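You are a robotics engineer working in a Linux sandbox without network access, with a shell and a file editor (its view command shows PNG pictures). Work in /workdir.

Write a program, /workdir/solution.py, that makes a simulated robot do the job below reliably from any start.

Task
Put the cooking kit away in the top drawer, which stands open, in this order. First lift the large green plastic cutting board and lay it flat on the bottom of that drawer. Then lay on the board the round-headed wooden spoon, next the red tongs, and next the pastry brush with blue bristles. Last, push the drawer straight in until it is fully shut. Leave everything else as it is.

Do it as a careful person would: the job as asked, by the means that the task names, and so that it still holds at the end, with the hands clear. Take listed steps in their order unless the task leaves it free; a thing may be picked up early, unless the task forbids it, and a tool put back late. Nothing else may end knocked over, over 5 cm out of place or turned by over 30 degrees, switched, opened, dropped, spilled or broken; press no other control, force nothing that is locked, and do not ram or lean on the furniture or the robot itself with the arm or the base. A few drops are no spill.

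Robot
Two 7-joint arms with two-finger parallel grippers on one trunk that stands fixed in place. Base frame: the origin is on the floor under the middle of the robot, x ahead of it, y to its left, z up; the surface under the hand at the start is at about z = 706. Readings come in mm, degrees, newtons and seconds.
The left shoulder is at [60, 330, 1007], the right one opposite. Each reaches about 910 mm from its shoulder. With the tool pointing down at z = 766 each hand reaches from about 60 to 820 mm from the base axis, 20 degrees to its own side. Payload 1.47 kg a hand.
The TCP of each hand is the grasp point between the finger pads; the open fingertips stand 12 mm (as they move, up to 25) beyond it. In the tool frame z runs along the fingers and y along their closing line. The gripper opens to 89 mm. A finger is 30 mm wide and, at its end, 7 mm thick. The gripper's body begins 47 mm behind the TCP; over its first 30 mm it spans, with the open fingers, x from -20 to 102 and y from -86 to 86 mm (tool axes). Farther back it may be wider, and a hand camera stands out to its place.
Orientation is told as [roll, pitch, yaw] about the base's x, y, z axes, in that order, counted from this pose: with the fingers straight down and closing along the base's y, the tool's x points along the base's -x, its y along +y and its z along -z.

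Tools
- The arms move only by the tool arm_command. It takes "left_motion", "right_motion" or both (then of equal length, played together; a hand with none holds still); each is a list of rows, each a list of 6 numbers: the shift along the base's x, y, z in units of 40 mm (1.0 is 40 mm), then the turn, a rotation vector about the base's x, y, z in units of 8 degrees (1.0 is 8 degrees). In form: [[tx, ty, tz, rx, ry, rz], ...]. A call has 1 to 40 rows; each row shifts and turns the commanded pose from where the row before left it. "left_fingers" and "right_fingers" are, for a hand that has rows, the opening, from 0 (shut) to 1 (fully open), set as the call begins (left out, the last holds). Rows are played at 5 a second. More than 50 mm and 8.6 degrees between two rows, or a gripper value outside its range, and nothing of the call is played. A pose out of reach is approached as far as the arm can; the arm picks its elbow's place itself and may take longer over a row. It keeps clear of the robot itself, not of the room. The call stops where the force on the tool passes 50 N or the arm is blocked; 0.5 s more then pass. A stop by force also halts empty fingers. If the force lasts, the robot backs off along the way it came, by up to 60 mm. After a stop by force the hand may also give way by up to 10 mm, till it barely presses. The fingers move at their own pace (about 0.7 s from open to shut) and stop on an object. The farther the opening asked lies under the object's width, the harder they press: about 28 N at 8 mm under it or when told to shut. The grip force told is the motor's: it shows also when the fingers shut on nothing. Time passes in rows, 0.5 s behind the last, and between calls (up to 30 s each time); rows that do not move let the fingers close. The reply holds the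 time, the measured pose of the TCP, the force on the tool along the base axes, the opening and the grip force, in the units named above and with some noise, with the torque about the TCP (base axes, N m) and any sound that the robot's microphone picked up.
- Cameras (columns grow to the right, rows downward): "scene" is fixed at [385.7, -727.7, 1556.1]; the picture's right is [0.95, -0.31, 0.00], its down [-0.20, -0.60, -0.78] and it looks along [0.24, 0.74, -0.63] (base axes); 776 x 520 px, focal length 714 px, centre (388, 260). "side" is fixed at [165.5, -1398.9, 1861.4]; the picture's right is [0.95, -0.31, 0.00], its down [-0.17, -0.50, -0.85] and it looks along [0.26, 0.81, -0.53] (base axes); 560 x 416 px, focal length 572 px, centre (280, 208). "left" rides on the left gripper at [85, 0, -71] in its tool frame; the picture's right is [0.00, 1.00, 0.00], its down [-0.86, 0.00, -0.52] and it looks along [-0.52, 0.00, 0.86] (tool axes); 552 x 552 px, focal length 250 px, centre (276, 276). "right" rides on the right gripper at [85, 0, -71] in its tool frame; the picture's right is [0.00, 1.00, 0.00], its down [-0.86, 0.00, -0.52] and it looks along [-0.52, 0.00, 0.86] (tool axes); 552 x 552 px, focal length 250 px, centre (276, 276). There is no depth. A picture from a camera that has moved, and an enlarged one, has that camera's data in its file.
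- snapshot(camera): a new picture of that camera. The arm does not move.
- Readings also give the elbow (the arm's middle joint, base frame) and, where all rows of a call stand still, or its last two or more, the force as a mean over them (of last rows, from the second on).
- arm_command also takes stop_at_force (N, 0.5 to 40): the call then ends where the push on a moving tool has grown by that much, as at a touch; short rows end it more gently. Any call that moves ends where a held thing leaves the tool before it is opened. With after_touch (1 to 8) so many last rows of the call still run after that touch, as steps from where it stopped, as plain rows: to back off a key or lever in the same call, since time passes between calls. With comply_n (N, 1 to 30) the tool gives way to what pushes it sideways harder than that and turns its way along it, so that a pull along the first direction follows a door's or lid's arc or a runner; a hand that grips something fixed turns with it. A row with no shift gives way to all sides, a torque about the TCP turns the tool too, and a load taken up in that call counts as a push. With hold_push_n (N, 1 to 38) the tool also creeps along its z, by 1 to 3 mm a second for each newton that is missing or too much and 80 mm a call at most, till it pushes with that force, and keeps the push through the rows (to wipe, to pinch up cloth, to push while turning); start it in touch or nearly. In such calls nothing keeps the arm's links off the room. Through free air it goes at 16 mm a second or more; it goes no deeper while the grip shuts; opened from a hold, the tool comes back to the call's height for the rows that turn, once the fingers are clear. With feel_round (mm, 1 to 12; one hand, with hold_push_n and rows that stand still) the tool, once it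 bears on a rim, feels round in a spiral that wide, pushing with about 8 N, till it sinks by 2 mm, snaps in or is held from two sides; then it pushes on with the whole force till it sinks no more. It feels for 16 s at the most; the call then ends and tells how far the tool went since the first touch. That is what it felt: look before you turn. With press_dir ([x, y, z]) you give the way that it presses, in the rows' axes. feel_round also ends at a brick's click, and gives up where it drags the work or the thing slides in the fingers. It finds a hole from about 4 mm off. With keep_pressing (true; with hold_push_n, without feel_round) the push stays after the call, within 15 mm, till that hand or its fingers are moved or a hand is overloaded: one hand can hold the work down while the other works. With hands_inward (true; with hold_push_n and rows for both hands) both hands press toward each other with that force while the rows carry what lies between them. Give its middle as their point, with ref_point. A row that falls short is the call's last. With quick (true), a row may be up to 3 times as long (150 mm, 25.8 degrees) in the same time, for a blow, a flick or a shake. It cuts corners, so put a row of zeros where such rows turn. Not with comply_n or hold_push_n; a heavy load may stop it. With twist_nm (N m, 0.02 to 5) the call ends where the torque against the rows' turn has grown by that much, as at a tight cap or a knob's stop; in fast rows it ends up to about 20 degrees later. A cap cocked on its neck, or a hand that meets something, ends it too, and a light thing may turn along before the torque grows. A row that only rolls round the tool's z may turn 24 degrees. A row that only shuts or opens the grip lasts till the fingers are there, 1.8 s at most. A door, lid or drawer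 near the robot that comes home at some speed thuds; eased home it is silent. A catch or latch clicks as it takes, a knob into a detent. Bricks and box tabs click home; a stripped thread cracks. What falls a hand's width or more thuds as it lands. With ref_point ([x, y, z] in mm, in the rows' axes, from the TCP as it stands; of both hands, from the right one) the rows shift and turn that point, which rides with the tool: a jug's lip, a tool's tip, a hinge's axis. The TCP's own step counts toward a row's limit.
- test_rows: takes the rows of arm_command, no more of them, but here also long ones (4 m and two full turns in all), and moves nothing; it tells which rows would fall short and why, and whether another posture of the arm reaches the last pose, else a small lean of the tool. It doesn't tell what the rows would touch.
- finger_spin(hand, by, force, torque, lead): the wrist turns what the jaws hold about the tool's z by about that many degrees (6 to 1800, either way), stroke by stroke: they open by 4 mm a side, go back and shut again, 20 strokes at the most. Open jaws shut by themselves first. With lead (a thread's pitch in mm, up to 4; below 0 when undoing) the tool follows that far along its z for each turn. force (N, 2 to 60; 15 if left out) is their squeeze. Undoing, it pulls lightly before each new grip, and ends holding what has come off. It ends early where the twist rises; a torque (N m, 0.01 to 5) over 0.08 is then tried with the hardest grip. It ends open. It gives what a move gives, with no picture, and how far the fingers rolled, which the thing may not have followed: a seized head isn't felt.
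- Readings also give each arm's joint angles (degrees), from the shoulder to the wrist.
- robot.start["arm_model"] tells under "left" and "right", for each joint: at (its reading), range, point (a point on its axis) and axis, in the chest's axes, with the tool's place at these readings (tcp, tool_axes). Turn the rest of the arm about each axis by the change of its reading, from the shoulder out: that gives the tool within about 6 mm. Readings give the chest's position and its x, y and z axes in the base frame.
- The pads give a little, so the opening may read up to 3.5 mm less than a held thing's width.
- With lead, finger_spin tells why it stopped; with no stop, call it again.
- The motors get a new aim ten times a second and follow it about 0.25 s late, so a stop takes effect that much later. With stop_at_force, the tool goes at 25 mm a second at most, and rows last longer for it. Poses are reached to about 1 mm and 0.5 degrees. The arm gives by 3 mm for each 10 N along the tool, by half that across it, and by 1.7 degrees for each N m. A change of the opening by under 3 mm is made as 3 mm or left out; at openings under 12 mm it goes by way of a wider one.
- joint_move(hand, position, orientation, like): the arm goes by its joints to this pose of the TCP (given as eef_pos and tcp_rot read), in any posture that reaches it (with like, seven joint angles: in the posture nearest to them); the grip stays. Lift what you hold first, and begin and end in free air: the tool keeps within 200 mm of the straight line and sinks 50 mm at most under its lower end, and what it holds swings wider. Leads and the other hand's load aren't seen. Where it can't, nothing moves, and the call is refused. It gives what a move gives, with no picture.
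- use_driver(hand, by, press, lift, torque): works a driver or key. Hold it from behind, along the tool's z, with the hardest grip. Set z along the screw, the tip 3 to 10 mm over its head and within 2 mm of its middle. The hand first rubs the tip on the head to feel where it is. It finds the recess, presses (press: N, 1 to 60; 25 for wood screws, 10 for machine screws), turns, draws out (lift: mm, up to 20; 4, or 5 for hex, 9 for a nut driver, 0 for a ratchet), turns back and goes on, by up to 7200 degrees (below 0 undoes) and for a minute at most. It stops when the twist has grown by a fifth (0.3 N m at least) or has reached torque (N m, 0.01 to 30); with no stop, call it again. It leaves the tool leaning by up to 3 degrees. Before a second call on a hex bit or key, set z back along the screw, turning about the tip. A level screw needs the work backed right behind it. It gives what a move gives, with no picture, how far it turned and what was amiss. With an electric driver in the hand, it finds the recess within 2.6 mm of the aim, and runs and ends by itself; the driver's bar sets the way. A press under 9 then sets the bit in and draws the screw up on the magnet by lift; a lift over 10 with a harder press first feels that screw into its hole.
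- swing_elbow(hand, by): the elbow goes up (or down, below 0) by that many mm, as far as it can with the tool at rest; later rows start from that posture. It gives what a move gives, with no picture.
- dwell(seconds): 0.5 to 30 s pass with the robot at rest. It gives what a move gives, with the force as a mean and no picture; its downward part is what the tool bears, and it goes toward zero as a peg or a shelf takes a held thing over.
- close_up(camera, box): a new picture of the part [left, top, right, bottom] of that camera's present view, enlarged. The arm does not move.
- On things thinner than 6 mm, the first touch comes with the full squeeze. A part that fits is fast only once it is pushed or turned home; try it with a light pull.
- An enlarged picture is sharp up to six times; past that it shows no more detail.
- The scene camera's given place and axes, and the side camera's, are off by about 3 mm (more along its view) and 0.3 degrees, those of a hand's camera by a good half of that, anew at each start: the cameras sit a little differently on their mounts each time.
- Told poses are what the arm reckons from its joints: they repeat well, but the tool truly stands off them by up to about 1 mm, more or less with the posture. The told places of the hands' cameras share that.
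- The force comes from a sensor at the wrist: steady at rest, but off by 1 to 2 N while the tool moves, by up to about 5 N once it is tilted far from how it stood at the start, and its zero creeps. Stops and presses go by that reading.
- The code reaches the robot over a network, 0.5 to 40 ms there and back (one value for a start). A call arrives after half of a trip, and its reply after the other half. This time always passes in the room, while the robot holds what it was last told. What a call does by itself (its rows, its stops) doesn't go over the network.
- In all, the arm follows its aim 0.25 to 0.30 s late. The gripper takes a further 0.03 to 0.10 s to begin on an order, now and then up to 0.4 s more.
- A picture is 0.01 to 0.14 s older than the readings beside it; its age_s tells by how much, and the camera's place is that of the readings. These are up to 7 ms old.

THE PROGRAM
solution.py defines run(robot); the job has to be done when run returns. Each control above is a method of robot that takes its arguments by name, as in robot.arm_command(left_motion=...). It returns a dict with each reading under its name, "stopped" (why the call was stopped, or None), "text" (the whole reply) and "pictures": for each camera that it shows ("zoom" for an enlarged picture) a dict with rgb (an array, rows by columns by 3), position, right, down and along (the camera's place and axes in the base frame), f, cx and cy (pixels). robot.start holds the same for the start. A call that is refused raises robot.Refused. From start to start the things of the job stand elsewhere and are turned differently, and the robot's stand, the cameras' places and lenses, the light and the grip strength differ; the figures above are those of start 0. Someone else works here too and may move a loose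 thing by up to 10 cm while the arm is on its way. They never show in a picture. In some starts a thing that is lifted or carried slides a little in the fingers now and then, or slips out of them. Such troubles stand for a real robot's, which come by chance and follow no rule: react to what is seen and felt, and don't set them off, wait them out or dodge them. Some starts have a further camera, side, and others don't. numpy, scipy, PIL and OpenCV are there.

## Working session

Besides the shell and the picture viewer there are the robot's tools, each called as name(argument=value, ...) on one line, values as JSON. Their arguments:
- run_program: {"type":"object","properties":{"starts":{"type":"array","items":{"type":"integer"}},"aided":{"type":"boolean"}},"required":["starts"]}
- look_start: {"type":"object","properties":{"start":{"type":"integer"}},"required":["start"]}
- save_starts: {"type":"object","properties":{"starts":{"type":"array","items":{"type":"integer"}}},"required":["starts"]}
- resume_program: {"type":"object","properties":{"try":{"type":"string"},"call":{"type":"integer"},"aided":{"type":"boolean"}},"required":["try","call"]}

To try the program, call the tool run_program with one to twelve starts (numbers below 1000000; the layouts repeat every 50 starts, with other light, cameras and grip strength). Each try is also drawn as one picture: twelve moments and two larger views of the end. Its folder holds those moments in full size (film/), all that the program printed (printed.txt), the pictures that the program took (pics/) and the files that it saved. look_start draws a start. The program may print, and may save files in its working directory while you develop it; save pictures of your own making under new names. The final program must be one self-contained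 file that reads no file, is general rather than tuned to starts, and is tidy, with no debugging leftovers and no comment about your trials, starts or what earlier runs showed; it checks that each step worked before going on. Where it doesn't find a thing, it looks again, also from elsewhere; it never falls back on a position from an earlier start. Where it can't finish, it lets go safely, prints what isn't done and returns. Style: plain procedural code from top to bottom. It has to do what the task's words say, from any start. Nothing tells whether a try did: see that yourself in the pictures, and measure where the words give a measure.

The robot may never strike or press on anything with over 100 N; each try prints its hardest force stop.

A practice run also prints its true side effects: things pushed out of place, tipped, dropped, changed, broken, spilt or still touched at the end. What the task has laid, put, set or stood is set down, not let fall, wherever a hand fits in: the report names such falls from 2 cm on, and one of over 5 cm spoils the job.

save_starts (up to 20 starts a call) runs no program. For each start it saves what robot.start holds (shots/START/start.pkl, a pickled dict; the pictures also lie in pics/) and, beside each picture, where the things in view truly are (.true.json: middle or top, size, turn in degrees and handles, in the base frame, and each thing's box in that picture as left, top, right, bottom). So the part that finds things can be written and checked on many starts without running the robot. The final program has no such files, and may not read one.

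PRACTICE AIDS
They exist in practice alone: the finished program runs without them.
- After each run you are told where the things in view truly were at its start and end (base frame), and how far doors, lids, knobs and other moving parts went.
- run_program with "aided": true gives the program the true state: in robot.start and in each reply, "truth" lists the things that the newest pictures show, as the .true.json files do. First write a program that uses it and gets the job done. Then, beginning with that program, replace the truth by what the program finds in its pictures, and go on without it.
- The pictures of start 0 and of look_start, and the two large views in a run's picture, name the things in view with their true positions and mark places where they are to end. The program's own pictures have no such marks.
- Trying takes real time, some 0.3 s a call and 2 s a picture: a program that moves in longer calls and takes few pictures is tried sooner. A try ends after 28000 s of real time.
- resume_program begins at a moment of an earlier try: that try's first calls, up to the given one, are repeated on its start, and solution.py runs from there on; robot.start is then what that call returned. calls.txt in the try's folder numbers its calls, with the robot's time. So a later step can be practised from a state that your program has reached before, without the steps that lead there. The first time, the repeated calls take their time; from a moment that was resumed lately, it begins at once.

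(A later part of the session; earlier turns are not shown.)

```bash
cd /workdir; cat src/60_utensils.py src/65_fetch.py
```

```text
# ---------------------------------------------------------------- the utensils

@functools.cache
def width_at(name, x):
    """A utensil's width between the fingers, taken at this point of its length."""
    points = outline(name)
    return round(2 * np.abs(points[np.abs(points[:, 0] - x) < 22, 1]).max()) + 4


def tip_depth(axes, opening):
    """How far the fingertips' lowest corner lies under the TCP."""
    return np.abs(axes[2]) @ [15, opening / 2 + 7, tip_reach(opening)]


def tip_growth(axes, opening):
    """How much lower the fingertips come as they shut."""
    return max(tip_depth(axes, width) for width in np.linspace(opening, 10, 4)) - tip_depth(axes, opening)


def grip_options(job, name, hands):
    """Ways to take a utensil from above, with the hand leaning along it; none while it lies under the pile's edge."""
    frame, (first, last, best) = frame_of(job["places"][name]), GRIP_RANGE[name]
    others, options = other_utensils(job, name), []
    if box_clearance(carried(frame, outline(name)) + 30 * UP, pile_boxes(job)).min() < -4:
        return []
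    play, clearance = (30, -12) if job["places"][name][4] else (16, 1.5)
    for end, tilt, roll in itertools.product((0, 180), (0, 15, 30, 40, 50, 60), (0, -8, 8, -16, 16)):
        axes, downward = leaning(end, tilt, roll), leaning(end, 0, roll)[:, 2]
        for x in range(first, last + 1, 15):
            width, spot = width_at(name, x), np.array([x, 0, outline(name)[:, 2].mean()])
            opening = min(width + play, FULL_OPEN)
            position = spot - axes @ [-15 if tilt else 0, 0, tip_reach(width)]
            height = position[2] - tip_depth(axes, opening) - tip_growth(axes, opening) - clearance
            grip, spot = frame @ pose_at(position - height * downward / downward[2], axes), (frame @ [*spot, 1])[:3]
            hover = shifted(grip, frame[:3, :3] @ (75 * UP - tilt / 3 * heading(end)))
            cost = abs(x - best) / 4 + abs(tilt - 15) / 5 + 3 * abs(roll)
            cost += crowding(grip, opening, others) + penalty(job, spot)
            options += [{"hand": hand, "course": [aloft(job, hand, hover), hover, grip], "opening": opening,
                         "cost": cost, "takes": name, "spot": spot} for hand in hands]
    return options


def free_room(job, name, places):
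    """How far a utensil at each of these places on one bed lies from what stands higher, and from the other utensils."""
    points, others = np.array([placed(outline(name), place) for place in places]), other_utensils(job, name)
    boxes = [(low, high) for low, high in surroundings(job) if high[2] > places[0][2]]
    return box_clearance(points, boxes).min(axis=1), np.array([cdist(at, others).min(initial=np.inf) for at in points])


def best_goals(job, name, goals, count):
    """The cheapest of the goals (place, cost) at which the utensil lies free."""
    free = (goal for goal in sorted(goals, key=lambda goal: goal[1]) if np.min(free_room(job, name, goal[:1])) > 12)
    return list(itertools.islice(free, count))


def slots(job, name):
    """Free places on the board, as near as may be to the line that is meant for this utensil."""
    board = job["places"]["board"]
    facing, (length, width, _) = wrap(board[3] + 90, 180), np.abs(outline(name)).max(axis=0)
    goals = []
    for off, along, end in itertools.product(range(-156, 157, 12), range(-75, 76, 25), (-90, 90)):
        across = SLOT[name] + off
        if abs(across) + width < BOARD_WIDE / 2 - 5 and abs(along) + length < BOARD_LONG / 2 - 10:
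            middle = board[:3] + across * heading(facing) + along * heading(facing + 90) + BOARD_THICK * UP
            if middle[0] + width < -25:
                goals.append((np.array([*middle, facing + end, 0]), abs(off) + abs(along) / 5))
    return best_goals(job, name, goals, 18)


def stages(job, name, hand):
    """Free places on the counter that are nearer to this hand's shoulder than the utensil is now."""
    place, shoulder = job["places"][name], job["arms"][hand]["shoulder"]
    goals = []
    for u, v, swing in itertools.product(range(70, 330, 30), range(-240, 200, 30), (0, -15, 15, -35, 35, -60, 60, -90, 90)):
        stage = lying(COUNTER_Z, u, v, place[3] + swing)
        gain = np.linalg.norm(place[:2] - shoulder[:2]) - np.linalg.norm(stage[:2] - shoulder[:2])
        if gain > 40 and placed(outline(name), stage)[:, 0].min() > -40:
            askew = abs(wrap(stage[3] - bearing(stage[:3] - shoulder), 180))
            goals.append((stage, (askew + abs(swing) / 3) / 5 - min(gain, 200) / 5))
    return best_goals(job, name, goals, 12)


def way_to(start, goal, lift, length_ahead):
    """The places that a utensil passes: it keeps low, leaves the counter over the drawer, and then sinks into that."""
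    goal = np.array([*goal[:3], start[3] + wrap(goal[3] - start[3]), 0])
    lifted, above = (np.array([*place[:2], max(start[2], goal[2]) + lift, *place[3:]]) for place in (start, goal))
    shares = np.linspace(0, 1, 4)[:, None]
    if goal[2] < RIM_Z < start[2] and not start[4]:
        u = min(-25 - length_ahead, -80)
        inward = (np.clip(start[1], -170, 170) - start[1]) * (start[0] - u) / max(start[0], 50)
        gate = np.array([u, np.clip(start[1] + inward, -130, 130), *lifted[2:]])
        return [lifted, *(gate + (goal + [0, 0, 42, 0, 0] - gate) * shares ** [2, 1, 0.6, 1, 1]), goal]
    return [lifted, *(lifted + (above - lifted) * (1 + 3 * shares) / 4), goal]


def is_clear(job, name, way):
    """Whether the utensil, once lifted, stays off the furniture and the other utensils on this way."""
    legs = [np.linspace(start, end, 12) for start, end in zip(way, way[1:-1])]
    points, others = np.array([placed(outline(name), place) for place in np.vstack(legs)]), other_utensils(job, name)
    room = np.minimum(box_clearance(points, surroundings(job)).min(axis=1),
                      [cdist(at, others).min(initial=np.inf) - 8 for at in points])
    return room.min() > min(room[0] - 2, 6)


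def carry_options(job, name, grips, goals):
    """Each grip's course, carried on along each clear way to a goal."""
    start, others, options = job["places"][name], other_utensils(job, name), []
    for (goal, goal_cost), lift in itertools.product(goals, (60, 90) if start[4] else (15, 42, 80)):
        way = way_to(start, goal, lift, placed(outline(name), start)[:, 0].max() - start[0])
        frames = np.array([frame_of(place) for place in way]) @ np.linalg.inv(frame_of(start))
        for grip in grips if is_clear(job, name, way) else ():
            laden = list(frames @ grip["course"][2])
            cost = grip["total"] + goal_cost + lift / 4 + crowding(laden[-1], grip["opening"], others)
            away = shifted(laden[-1], max(COUNTER_Z - laden[-1][2, 3], 75) * UP)
            course = grip["course"] + laden + [away, aloft(job, grip["hand"], away)]
            options.append(dict(grip, course=course, cost=cost, goal=goal))
    return options


def best_beginnings(job, options, hand, count):
    """The options that can be followed best; with a hand given, from where that hand stands."""
    for option in options if hand else ():
        option["course"][0], option["posture"] = tool_pose(job, hand), joint_angles(job, hand)
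        distance, angle = gap_between(*option["course"][:2])
        option["cost"] += min(distance / 5 + angle, 25)
    best = workable(job, options, surroundings(job), wanted=count)[:count]
    return best if hand else [{key: value for key, value in option.items() if key != "posture"} for option in best]


def plan_carry(job, name, hand=None):
    """The best way to lay a utensil on the board, else nearer by."""
    grips, boxes = best_beginnings(job, grip_options(job, name, [hand] if hand else HANDS), hand, 24), obstacles(job, name)
    plans = workable(job, carry_options(job, name, grips, slots(job, name)), boxes)
    for own in HANDS if not plans else ():
        own_grips = [grip for grip in grips if grip["hand"] == own]
        plans += workable(job, carry_options(job, name, own_grips, stages(job, name, own)), boxes) if own_grips else []
    return min(plans, key=lambda plan: plan["total"], default=None)


def feel_for_bed(job, name, plan):
    """Lowers the fingertips to what the utensil lies on, where that is under them, and sets them just clear of it."""
    hand, grip = plan["hand"], plan["course"][2]
    growth, deepest = tip_growth(grip[:3, :3], plan["opening"]), -14 if job["places"][name][2] < RIM_Z else -3
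    move(job, hand, [plan["course"][1], shifted(grip, 35 * UP)], opening=plan["opening"], pace=15)
    if not move(job, hand, [shifted(grip, 4 * UP)], pace=6, touch=5):
        move(job, hand, [shifted(grip, (deepest - growth - 5) * UP)], pace=2, touch=4)
    height = (tool_pose(job, hand) - grip)[2, 3] + growth + 0.7
    if height > 4:
        raise Setback(f"the fingers met something above the {name}")
    move(job, hand, [shifted(grip, max(height, deepest) * UP)], pace=2)


def take(job, plan):
    """Grips a utensil and lifts it. One that leans on the counter's edge has no bed to feel for."""
    name, hand, (_, hover, grip, *_) = plan["takes"], plan["hand"], plan["course"]
    if job["places"][name][4]:
        move(job, hand, [hover], opening=plan["opening"], pace=5)
        move(job, hand, [grip], pace=6, touch=5)
    else:
        feel_for_bed(job, name, plan)
    confirm(job, name, hand)
    job["load"] = hand, [tool_pose(job, hand), *plan["course"][3:-2]], plan["opening"]
    job["lifted"].add(name)
    if squeeze(job, hand) < 5:
        raise Setback(f"the fingers missed the {name}")
    move(job, hand, [plan["course"][3]], pace=8)


def set_down(job, plan):
    """Lowers the held utensil by touch, lets it go, and leaves the open hand over it."""
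    name, hand, (down, away, _) = plan["takes"], plan["hand"], plan["course"][-3:]
    if not move(job, hand, [shifted(down, 14 * UP)], pace=6, touch=15):
        move(job, hand, [shifted(down, -8 * UP)], pace=3, touch=4)
    height = (tool_pose(job, hand) - down)[2, 3]
    set_jaws(job, hand, plan["opening"])
    del job["load"]
    job["places"][name] = plan["goal"]
    if height > 16:
        raise Setback(f"the {name} met something before coming to lie flat")
    job["lifted"].remove(name)
    move(job, hand, [shifted(down, 35 * UP)], pace=12)
    move(job, hand, [away])


def carry(job, plan):
    hand, (gate, *way, down) = plan["hand"], plan["course"][4:-2]
    take(job, plan)
    move(job, hand, [gate], pace=25)
    if not follow(job, hand, [dict(plan, course=[gate, *way, down], posture=joint_angles(job, hand))], surroundings(job)):
        raise Setback(f"the {hand} arm has come into a posture from which it can't go on")
    move(job, hand, way, pace=25)
    set_down(job, plan)


# ---------------------------------------------------------------- drawing in a utensil that the jaws can't take

def spots_on(job, name):
    """Points along a utensil's top."""
    spots = [(x, np.interp(x, *np.array(spine).T[:2]), high + 4) for _, _, high, spine in SHAPES[name]
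             for x in np.linspace(spine[0][0] + 12, spine[-1][0] - 12, (spine[-1][0] - spine[0][0]) // 25)]
    return placed(np.array(spots), job["places"][name])


def trail(place, spot, pull, gyration):
    """The places that a utensil passes when one spot of it is drawn over its bed, and the rest trails behind."""
    places, step = [place], pull / 4
    for done in range(4):
        lever = spot + done * step - places[-1][:3]
        spin = np.degrees(np.cross(lever, step)[2] / (lever @ lever + gyration ** 2))
        places.append(np.array([*(spot + (done + 1) * step - turn("z", spin) @ lever), places[-1][3] + spin, 0]))
    return places


def remoteness(job, name, place):
    """How far a utensil lies from the nearer shoulder, and how much across the line to it."""
    points = placed(outline(name), place)
    return min(np.linalg.norm(points - shoulder, axis=1).min() + abs(wrap(place[3] - bearing(place[:3] - shoulder), 180))
               for shoulder in (arm["shoulder"] for arm in job["arms"].values()))


def pulls(job, name, spot, slant, gyrations):
    """The best pulls (shift, cost) on a spot, at most slant off square to the utensil, however readily it swivels."""
    start, found = job["places"][name], []
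    for way, length in itertools.product(range(0, 360, 15), (40, 75, 115)):
        places = [place for gyration in gyrations for place in trail(start, spot, length * heading(way), gyration)]
        if abs(wrap(way - start[3] - 90, 180)) <= slant and (start[2] < RIM_Z or start[2] < PILE_Z and places[-1][0] > 60):
            room, gap = free_room(job, name, places)
            scrape = max(min(room[0], 8) - room.min(), 4 * (min(gap[0], 14) - gap.min()), 0)
            first, *last = (remoteness(job, name, places[i]) - min(room[i], 50) - min(gap[i], 25) for i in (0, 4, 9))
            if scrape < 15 and np.mean(last) < first - 15:
                found.append((length * heading(way), (np.mean(last) - first) / 3 + 4 * scrape))
    return sorted(found, key=lambda pull: pull[1])[:6]


def plan_drag(job, name, hand=None):
    """The best way to drag a utensil to a better place: by pressing on it, or the tongs from between their arms."""
    spots, slant, others = spots_on(job, name), 90, other_utensils(job, name)
    if name == "tongs":
        spots, slant = placed(np.array([(x, 0, 4) for x in (60, 90, 120)]), job["places"][name]), 45
    touches = []
    for own, index, aside, tilt in itertools.product([hand] if hand else HANDS, range(len(spots)),
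                                                     (0, -30, 30, -60, 60), (20, 40, 55, 68)):
        touches.append(dict(touch_option(job, own, spots[index], aside, tilt), takes=name, index=index))
        touches[-1]["cost"] += crowding(touches[-1]["course"][2], 0, others)
    touches, options = best_beginnings(job, touches, hand, 60), []
    ways = {index: pulls(job, name, spots[index], slant, (110, 300)) for index in {touch["index"] for touch in touches}}
    for touch in touches:
        for pull, cost in ways[touch["index"]]:
            option = drag_option(job, touch, pull)
            options.append(dict(option, cost=touch["total"] + cost + crowding(option["course"][3], 0, others)))
    return next(iter(workable(job, options, obstacles(job, name))), None)


def rake_holds(job, tool, hand):
    """Grips at the very end of a utensil, with the rest of it ahead of the fingers, and where its tip is then."""
    points, options = outline(tool), []
    ends = np.array([(x, 0, points[:, 2].mean()) for x in (points[:, 0].min(), points[:, 0].max())])
    for option in grip_options(job, tool, [hand] if hand else HANDS):
        grip = option["course"][2]
        near, far = sorted(carried(np.linalg.inv(grip), placed(ends, job["places"][tool])), key=lambda end: end[2])
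        if grip[2, 2] > -0.7 and np.linalg.norm(near) < 45:
            options.append(dict(option, tip=far, cost=option["cost"] / 3 + option["opening"] / 3 - far[2] / 4))
    return best_beginnings(job, options, hand, 3)


def rake_option(job, hold, aim, pull, behind, lean):
    """A course that rolls the held utensil over so that it points down, rakes with its tip, and takes it to its goal."""
    hand, tool, grip = hold["hand"], hold["takes"], hold["course"][2]
    run_up = behind * pull / np.linalg.norm(pull)
    tip, axes = np.array([*(aim - run_up)[:2], COUNTER_Z]), leaning(0, lean[0]) @ turn("z", lean[1])
    yaw = bearing(tip - job["arms"][hand]["shoulder"]) - bearing(axes @ (hold["tip"] + [0, 0, WRIST_BEHIND]))
    down = pose_at(tip - turn("z", yaw) @ axes @ hold["tip"], turn("z", yaw) @ axes)
    if not within_reach(job, hand, down):
        return None
    drawn = shifted(down, pull + run_up)
    back = frame_of(hold["goal"]) @ np.linalg.inv(frame_of(job["places"][tool])) @ grip
    high, poised, over = (shifted(aloft(job, hand, pose), 60 * UP) for pose in (grip, down, back))
    rolling, unrolling = (pose_at((end + poised)[:3, 3] / 2, poised[:3, :3] @ turn("z", -lean[1] / 2))
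                          for end in (high, over))
    course = [shifted(grip, 50 * UP), high, rolling, poised, shifted(down, 45 * UP), down, drawn,
              shifted(drawn, 45 * UP), poised, unrolling, over, shifted(back, 50 * UP), back, shifted(back, 75 * UP),
              aloft(job, hand, back)]
    held = carried(np.linalg.inv(grip), placed(outline(tool) * [1, 0.3, 1], job["places"][tool]))
    swept = np.array([between(*leg, share) for leg in zip(course, course[1:12]) for share in (0.3, 0.7, 1)])
    standing = [(low, high) for low, high in obstacles(job, tool) if high[2] > COUNTER_Z]
    room = min(box_clearance(carried(swept, held), standing).min(),
               *(hand_room(pose, 0, other_utensils(job, tool)) for pose in (down, drawn)))
    return dict(hold, course=hold["course"] + course, aim=aim) if room > 12 else None


def rake_choices(job, name, hold):
    """Each way to rake with this hold, steeply for choice; the tool ends out of the way on the pile, or where it was."""
    tool, grip = hold["takes"], hold["course"][2]
    place, to_pile = job["places"][tool], job["pile"] - job["arms"][hold["hand"]]["shoulder"][:2]
    on_pile = lying(PILE_Z, *job["pile"], place[3] + bearing(to_pile) - bearing(grip[:3, 2]))
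    steepness = {(tilt, roll): -(leaning(0, tilt) @ turn("z", roll) @ hold["tip"])[2] / np.linalg.norm(hold["tip"])
                 for tilt in (50, 60, 70, 80) for roll in (-175, -150, -125, 125, 150, 175)}
    for goal, goal_cost in best_goals(job, tool, [(on_pile, 0)], 1) + [(place, 30)]:
        after = dict(job, places={**job["places"], tool: goal})
        strokes = [(aim, *pull) for aim in spots_on(job, name) for pull in pulls(after, name, aim, 40, (105, 140))[:2]]
        for (aim, pull, cost), behind, lean in itertools.product(strokes, (36, 24), steepness):
            cost += hold["total"] + goal_cost + penalty(job, aim) - behind - 120 * steepness[lean]
            if steepness[lean] > 0.45:
                yield dict(hold, goal=goal, cost=cost), aim, pull, behind, lean


def plan_rake(job, name, hand=None):
    """The best way to rake a utensil nearer with another one."""
    tools = [tool for tool, place in job["places"].items()
             if tool not in (name, "board") and place[2] in (COUNTER_Z, PILE_Z)]
    holds = [hold for tool in tools for hold in rake_holds(job, tool, hand)]
    choices = sorted((choice for hold in holds for choice in rake_choices(job, name, hold)), key=lambda c: c[0]["cost"])
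    for first in range(0, len(choices), 600):
        options = filter(None, (rake_option(job, *choice) for choice in choices[first:first + 600]))
        if plans := workable(job, options, surroundings(job)):
            return plans[0]
    return None


def rake(job, plan):
    """Rakes once. The tool may have sagged in the jaws, so its tip is set on the counter by touch."""
    hand, (high, rolling, poised, above, down, drawn, up) = plan["hand"], plan["course"][4:11]
    take(job, plan)
    job["tried"].append(plan["aim"])
    move(job, hand, [high, rolling, poised, above], pace=25)
    move(job, hand, [shifted(down, -60 * UP)], pace=4, touch=3)
    move(job, hand, [shifted(tool_pose(job, hand), (drawn - down)[:3, 3] + UP)], pace=5, touch=12)
    move(job, hand, [up], pace=12)
    move(job, hand, plan["course"][11:-3], pace=25)
    set_down(job, plan)


# ---------------------------------------------------------------- laying a utensil on the board

def hover_over(job, name, plan, planner):
    """Goes over what is to be touched and looks, till the plan made from that look begins right where the hand is."""
    hand = plan["hand"]
    take_turn(job, plan)
    for _ in range(4):
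        move(job, hand, [plan["course"][1]], opening=FULL_OPEN)
        if plan["takes"] not in survey(job, look(job, [hand, "scene"])):
            del job["places"][plan["takes"]]
            raise Setback(f"there is no sign of the {plan['takes']} at the last place")
        plan = planner(job, name, hand)
        if not plan:
            break
        if gap_between(*plan["course"][:2])[0] < 25:
            return plan
    raise Setback(f"the {name} can't be got at from here")


def choose(job, name):
    """A plan to carry the utensil, or to drag it first if the carry is awkward, else to rake it; with its planner."""
    plan = plan_carry(job, name)
    if not plan or plan["total"] > 70:
        dragging = plan_drag(job, name)
        if dragging and (not plan or dragging["total"] + 110 < plan["total"]):
            return dragging, plan_drag, drag
    return (plan, plan_carry, carry) if plan else (plan_rake(job, name), plan_rake, rake)


def stow_utensil(job, name):
    find(job, name)
    plan, planner, action = choose(job, name)
    if not plan:
        raise Setback(f"neither arm can reach the {name}")
    try:
        plan = hover_over(job, name, plan, planner)
        action(job, plan)
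    except Setback:
        job["tried"].append(plan["spot"])
        raise
    set_jaws(job, plan["hand"], FULL_OPEN)
    seen = survey(job, look(job, [plan["hand"], "scene"]))
    move(job, plan["hand"], plan["course"][-1:])
    if name not in seen:
        find(job, name)
    return in_place(job, name)
```

```bash
cd /workdir; cat src/50_steps.py src/70_run.py
```

```text
# ---------------------------------------------------------------- keeping track of things

def find_drawer(job):
    """Sets the room frame by the open drawer, looking from ever more places till it is plain to see."""
    robot = job["robot"]
    pictures = [robot.start["pictures"][camera] for camera in (*HANDS, "scene")]
    for hand in HANDS:
        park(job, hand)
    for swing in (0, 35, -35):
        for hand in HANDS if swing else ():
            move(job, hand, [pose_at(tool_pose(job, hand)[:3, 3], leaning(swing, 35))])
        pictures += [robot.snapshot(camera=camera)["pictures"][camera] for camera in (*HANDS, "scene")]
        room = find_room([in_frame(picture, np.zeros(3), np.eye(3)) for picture in pictures])
        if room:
            origin, yaw, job["panel"] = room
            set_room(job, origin, yaw)
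            return True
    raise Setback("the open drawer isn't plain to see")


def beds(job, pictures, name):
    """The planes that a thing may lie on; one that has left the hand on its way may lean on the counter's edge."""
    inside = [into_drawer(picture, job["panel"]) for picture in pictures]
    drawer = (job["panel"] + INSIDE_FRONT, -INSIDE_HALF), (40, INSIDE_HALF)
    if name == "board":
        planes = [(pictures, PILE_Z, 0, (0, -200), (420, COUNTER_END_V)), (inside, BOTTOM_Z, 0, *drawer)]
    else:
        planes = [(pictures, COUNTER_Z, 0, (-20, -420), (550, COUNTER_END_V)), (inside, BOTTOM_Z + BOARD_THICK, 0, *drawer)]
    if name != "board" and "pile" in job:
        planes.append((pictures, PILE_Z, 0, job["pile"] - PILE_HALF, job["pile"] + PILE_HALF))
    for slope in (29, 37, 48, 61, 75) if name in job["lifted"] else ():
        middle = outline(name)[:, 0].max() - (COUNTER_Z - BOTTOM_Z) / heading(slope)[1]
        planes.append((pictures, COUNTER_Z, slope, (middle - 50, -PANEL_HALF), (middle + 40, PANEL_HALF)))
    return planes


def sightings(job, pictures, names):
    """The places of those of the named things that the pictures show well, or fairly well where they were before.

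    The fixed cameras are too far off to better a known place; they only bear it out.
    """
    seen = {}
    for name in names:
        last = job["places"].get(name)
        place, share = fit_thing(name, beds(job, pictures, name), last)
        known = share > 0 and last is not None and np.abs(wrap(place - last)).max() < 15
        if share > WELL_SEEN[name] * (0.7 if known else 1):
            seen[name] = last if known and not any(picture["on_hand"] for picture in pictures) else place
    return seen


def survey(job, pictures):
    """Notes the place of each thing that the pictures show well, and gives those."""
    seen = sightings(job, pictures, SHAPES)
    job["places"].update(seen)
    return seen


def find(job, name):
    """A thing's present place: by the fixed cameras, else with both hands' too, else from over one spot after another."""
    spots = [job["places"][name][:3]] if name in job["places"] else []
    spots += [(150, -120, COUNTER_Z), (-170, 0, BOTTOM_Z), (330, -60, COUNTER_Z), (150, 150, COUNTER_Z)]
    if name not in job["lifted"] and name in survey(job, look(job, job["fixed cameras"])):
        return job["places"][name]
    for hand in HANDS:
        park(job, hand)
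    if name in survey(job, look(job, [*HANDS, *job["fixed cameras"]])):
        return job["places"][name]
    for spot in spots:
        if name in survey(job, look_at(job, np.array(spot, float))):
            return job["places"][name]
    raise Setback(f"the {name} can't be found")


def confirm(job, name, hand):
    """Looks once more with the jaws at a thing, and gives up this grip if the thing is plainly elsewhere."""
    pictures, place = look(job, [hand, *job["fixed cameras"]]), job["places"][name]
    seen = sightings(job, pictures, [name]).get(name, place)
    gain = agreement(pictures, name, seen, 0) - agreement(pictures, name, place, 0)
    if np.linalg.norm(seen[:3] - place[:3]) > 20 and gain > 0.08:
        job["places"][name] = seen
        raise Setback(f"the {name} has moved")


def other_utensils(job, name):
    """Points round the utensils, but for the named one, where they were last seen."""
    others = [placed(outline(other), place) for other, place in job["places"].items() if other not in ("board", name)]
    return np.vstack([np.empty((0, 3))] + others)


def obstacles(job, name):
    """The surroundings, with a box round what lies on the pile, unless that is the named utensil."""
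    points = other_utensils(job, name)
    points = points[points[:, 2] > PILE_Z]
    return surroundings(job) + ([(points.min(axis=0) - 8, points.max(axis=0) + 8)] if len(points) else [])


def hand_room(pose, opening, points):
    """How far the gripper stays from these points."""
    balls = hand_balls(opening)
    return (cdist(points, carried(pose, balls[:, :3])) - balls[:, 3]).min(initial=np.inf)


def crowding(pose, opening, points):
    """What it costs to have the gripper this near to these points."""
    return 6 * max(7 - hand_room(pose, opening, points), 0)


def penalty(job, spot):
    """What it costs to take hold at a spot where that was tried before; after three tries the spot is given up."""
    tries = sum(np.linalg.norm(spot - tried) < 20 for tried in job["tried"])
    return 20 * tries if tries < 3 else np.inf


def in_place(job, name):
    """Whether the board, as last seen, lies in the drawer, or a utensil on the board."""
    points = placed(outline(name), job["places"][name])
    if name == "board":
        return points[:, 2].max() < RIM_Z and np.abs(points[:, 1]).max() < INSIDE_HALF + 8
    on_board = carried(np.linalg.inv(frame_of(job["places"]["board"])), points)
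    return bool((np.abs(on_board) < [BOARD_LONG / 2 + 10, BOARD_WIDE / 2 + 10, 50]).all())


# ---------------------------------------------------------------- dragging with the fingertips

def touch_option(job, hand, spot, aside, tilt):
    """A course that sets the shut fingers' tips on a spot, leaning to one side of the line from the shoulder."""
    yaw = bearing(spot - job["arms"][hand]["shoulder"]) + aside
    down = pose_at(spot - leaning(yaw, tilt) @ [-15, 0, tip_reach(0)], leaning(yaw, tilt))
    hover = shifted(down, 75 * UP - tilt / 3 * heading(yaw))
    return {"hand": hand, "course": [aloft(job, hand, hover), hover, down], "opening": 0, "spot": spot,
            "cost": abs(aside) / 6 + tilt / 10 + penalty(job, spot)}


def drag_option(job, touch, pull):
    """The course of a touch, carried on by a pull and up again."""
    drawn = shifted(touch["course"][2], pull)
    return dict(touch, course=[*touch["course"], drawn, shifted(drawn, 75 * UP), aloft(job, touch["hand"], drawn)])


def drag(job, plan, press=5):
    hand, (_, hover, down, drawn, away, _) = plan["hand"], plan["course"]
    job["tried"].append(plan["spot"])
    move(job, hand, [hover, shifted(down, 20 * UP)], opening=0, pace=12)
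    move(job, hand, [shifted(down, -20 * UP)], pace=3, touch=4)
    move(job, hand, [shifted(tool_pose(job, hand), (drawn - down)[:3, 3])], pace=5, press=press, leeway=35)
    move(job, hand, [away], pace=15)


# ---------------------------------------------------------------- the board

def board_option(job, hand, side, along, end_u, end_v):
    """A course that takes the board by its near edge and leaves that edge at end_u, end_v on the drawer's bottom."""
    place = job["places"]["board"]
    facing = wrap(place[3] + 90, 180)
    ahead, left = heading(facing), heading(facing + 90)
    edge = place[:3] - BOARD_WIDE / 2 * ahead + along * left + (BOARD_THICK / 2 - 2) * UP

    def level(yaw, pitch):
        return leaning(yaw, 90 - pitch) @ turn("z", 90 * side)

    def by_far_edge(u, v, z, pitch):
        axes = level(0, pitch)
        return pose_at([u, v + along, z] - (BOARD_WIDE - BOARD_BITE) * axes[:, 2], axes)

    def by_lower_tip(u, z, pitch):
        axes = level(0, pitch)
        upward = np.cross(axes[:, 2], [0, 1, 0])
        tip = np.array([u, end_v + along, z])
        return pose_at(tip - tip_reach(BOARD_LET_GO) * axes[:, 2] + (BOARD_LET_GO / 2 + 7) * upward, axes)

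    draw = np.clip((place[:2] - job["pile"]) @ ahead[:2] + BOARD_DRAW, 0, BOARD_DRAW)
    ready, nip = (pose_at(edge + by * ahead + rise * UP, level(facing, 4)) for by, rise in ((-65, 4), (BOARD_NIP, 0)))
    course = [aloft(job, hand, pose_at(edge - 110 * ahead, level(facing, 30))), ready, nip,
              pose_at(edge + (BOARD_BITE - draw) * ahead + 40 * UP, level(facing, 1)),
              by_far_edge(190, (edge[1] - along + 2 * end_v) / 3, PILE_Z + 35, 6), by_far_edge(60, end_v, PILE_Z + 15, 16),
              by_far_edge(end_u + 190, end_v, COUNTER_Z + 35, 30),
              by_far_edge(end_u + 200, end_v, BOTTOM_Z + 90, 40), by_far_edge(end_u + 238, end_v, BOTTOM_Z + 45, 40),
              by_far_edge(end_u + 238, end_v, BOTTOM_Z - 15, 40), by_lower_tip(end_u, BOTTOM_Z + 12, 40),
              by_lower_tip(end_u - 24, BOTTOM_Z + 4, 64), by_lower_tip(end_u - 38, BOTTOM_Z + 45, 68)]
    course.append(aloft(job, hand, course[-1]))
    room = min(hand_room(pose, BOARD_OPEN, other_utensils(job, "board")) for pose in (ready, nip))
    return {"hand": hand, "course": course, "opening": [BOARD_OPEN] * 3 + [BOARD_THICK] * 7 + [BOARD_LET_GO] * 4,
            "draw": -draw * ahead, "cost": abs(along) + abs(end_u + 262) + abs(end_v) / 4 + 6 * max(12 - room, 0)}


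def plan_board(job):
    choices = itertools.product(HANDS, (1, -1), (0, -15, 15, -30, 30), (-262, -250, -238), (0, -35, 35))
    plans = workable(job, [board_option(job, *choice) for choice in choices], surroundings(job))
    if not plans:
        raise Setback("neither arm can take the board where it lies")
    return plans[0]


def close_on_board(job, hand, pose):
    job["load"] = hand, [pose], BOARD_OPEN
    move(job, hand, [pose], opening=0, pace=2)
    if not BOARD_THICK - 3.5 < set_jaws(job, hand, 0) < BOARD_THICK + 1.5:
        raise Setback("the fingers didn't close on the board alone")


def grip_board(job, hand, nip, draw):
    """Nips the little that overhangs the pile, draws the board out by it, and grips it again deeply."""
    ahead = heading(bearing(nip[:3, 2]))
    flat = pose_at(nip[:3, 3], Rotation.from_rotvec(-3 * np.cross(UP, ahead), degrees=True).as_matrix() @ nip[:3, :3])
    deeper = draw + (BOARD_BITE - BOARD_NIP) * ahead
    if move(job, hand, [nip], pace=8, touch=5) and gap_between(tool_pose(job, hand), nip)[0] > 6:
        raise Setback("the fingers met something before the board's edge")
    close_on_board(job, hand, shifted(flat, UP))
    move(job, hand, [shifted(flat, draw + 2 * UP)], pace=7)
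    del job["load"]
    job["places"]["board"] = job["places"]["board"] + [*draw, 0, 0]
    move(job, hand, [shifted(nip, draw - UP)], opening=BOARD_OPEN, pace=1)
    move(job, hand, [shifted(nip, deeper - UP)], pace=8, touch=6)
    close_on_board(job, hand, shifted(flat, deeper))
    confirm(job, "board", hand)


def release_board(job, hand, low, tipped):
    """With the board's far edge on the bottom, lets its near edge down on the lower finger and slips that out."""
    pose = tool_pose(job, hand)
    back, upward = -pose[:3, 2], np.cross(pose[:3, 2], [0, 1, 0])
    del job["load"]
    move(job, hand, [shifted(pose, 5 * upward)], opening=22, pace=1.5)
    move(job, hand, [shifted(pose, 22 * upward + 20 * back)], opening=BOARD_LET_GO, pace=6)
    move(job, hand, [low], pace=9)
    move(job, hand, [tipped], pace=10)


def lay_board(job):
    job.setdefault("pile", job["places"]["board"][:2])
    plan = plan_board(job)
    hand = plan["hand"]
    _, ready, nip, lifted, *way, touch, low, tipped, out, high = plan["course"]
    take_turn(job, plan)
    move(job, hand, [ready], opening=BOARD_OPEN, pace=25)
    grip_board(job, hand, nip, plan["draw"])
    job["load"] = hand, [tool_pose(job, hand), lifted, *way, touch], BOARD_OPEN
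    move(job, hand, [lifted], pace=7)
    move(job, hand, way, pace=18)
    move(job, hand, [touch], pace=5, touch=2.5)
    release_board(job, hand, low, tipped)
    move(job, hand, [out, high], pace=25)
    survey(job, look_at(job, out[:3, 3] * [1, 1, 0] + [100, 0, BOTTOM_Z]))


def plans_to_uncover(job):
    """Ways to drag the board forward in the drawer; none unless the counter overhangs too much of it."""
    middle = job["places"]["board"][:3] + BOARD_THICK * UP
    if middle[0] < -100:
        return []
    pull = (np.array([-140, 0, 0]) - middle) * [1, 1, 0]
    spot = middle + 95 * pull / np.linalg.norm(pull)
    touches = [touch_option(job, hand, spot, aside, tilt)
               for hand, aside, tilt in itertools.product(HANDS, (0, -30, 30), (15, 30, 0))]
    return workable(job, [drag_option(job, touch, pull) for touch in touches], surroundings(job))


def stow_board(job):
    if "board" not in survey(job, look_at(job, find(job, "board")[:3] - [60, 0, 0])):
        raise Setback("the board isn't where it seemed to be")
    if not in_place(job, "board"):
        lay_board(job)
    if in_place(job, "board") and (plans := plans_to_uncover(job)):
        take_turn(job, plans[0])
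        drag(job, plans[0], press=10)
        return False
    return in_place(job, "board")


# ---------------------------------------------------------------- the drawer

def check_drawer(job):
    """Looks into the drawer once more, and takes back the steps from the first whose thing has left its place."""
    seen = survey(job, look_at(job, job["places"]["board"][:3]))
    for name in SHAPES:
        if name not in seen:
            find(job, name)
        if not in_place(job, name):
            del job["done"][job["done"].index(name):]
            raise Setback(f"the {name} can no longer be seen in place")
    return True


def shut_option(job, hand, v, yaw, first_tilt):
    """A course on which the shut fingers' tips push the front panel straight in."""
    def by_tip(u, z, tilt):
        axes = leaning(yaw, tilt)
        return pose_at([u, v, z] - axes @ [15, 0, tip_reach(0)], axes)

    start, z = job["panel"] - 25, PANEL_Z - 26
    course = [by_tip(start, CLEAR_Z, first_tilt), by_tip(start, z, first_tilt), by_tip(min(start + 60, -40), z, first_tilt),
              by_tip(-40, z, 52), by_tip(SHUT_U + 18, z, 52), by_tip(-60, z, 52), by_tip(-130, CLEAR_Z, 45)]
    return {"hand": hand, "course": course, "opening": 0, "cost": abs(v) / 10 + abs(yaw) / 3 + abs(first_tilt - 15) / 5}


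def plan_shut(job):
    choices = itertools.product(HANDS, (0, -60, 60, -130, 130), (0, -20, 20, -40, 40), (15, 0, 30))
    plans = workable(job, [shut_option(job, *choice) for choice in choices], [counter_boxes(job)[0], *KEEP_OUT])
    if not plans:
        raise Setback("neither arm can push the drawer")
    return plans[0]


def shut_drawer(job):
    plan = plan_shut(job)
    hand, (_, before, begun, near, home, back, high) = plan["hand"], plan["course"]
    take_turn(job, plan)
    move(job, hand, [shifted(before, 45 * UP)], opening=0)
    if move(job, hand, [before], pace=6, touch=5):
        job["panel"] -= 25
        raise Setback("the fingers met the drawer's top")
    stopped = move(job, hand, [begun, near], pace=6, touch=20) or move(job, hand, [home], pace=3, touch=10)
    job["panel"] = carried(tool_pose(job, hand), np.array([[15, 0, tip_reach(0)]]))[0, 0]
    if not stopped or job["panel"] < SHUT_U - 12:
        raise Setback("the drawer didn't come home")
    move(job, hand, [back], pace=15)
    move(job, hand, [high])
    return True


# ---------------------------------------------------------------- the job

def do_step(job, step):
    """Tries a step once, and tells whether it was then seen or felt to be done."""
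    if step in UTENSILS:
        return stow_utensil(job, step)
    return {"room": find_drawer, "board": stow_board, "check": check_drawer, "drawer": shut_drawer}[step](job)


def run(robot):
    job = {"robot": robot, "reading": robot.start, "places": {}, "lifted": set(), "tried": [], "done": [],
           "fixed cameras": [camera for camera in robot.start["pictures"] if camera not in HANDS]}
    set_room(job, np.zeros(3), 0.0)
    attempts = dict.fromkeys(STEPS, 0)
    while (left := list(STEPS)[len(job["done"]):]) and attempts[left[0]] < ATTEMPTS:
        attempts[left[0]] += 1
        try:
            let_go(job)
            if do_step(job, left[0]):
                job["done"].append(left[0])
                print(f"Done: {STEPS[left[0]]}.")
        except (Setback, robot.Refused) as setback:
            print(f"Setback: {setback}.")
    if left:
        print("Not done: " + "; ".join(STEPS[step] for step in left) + ".")
    try:
        let_go(job)
        for hand in HANDS:
            park(job, hand)
    except (Setback, robot.Refused) as setback:
        print(f"The hands may not be clear: {setback}.")
```

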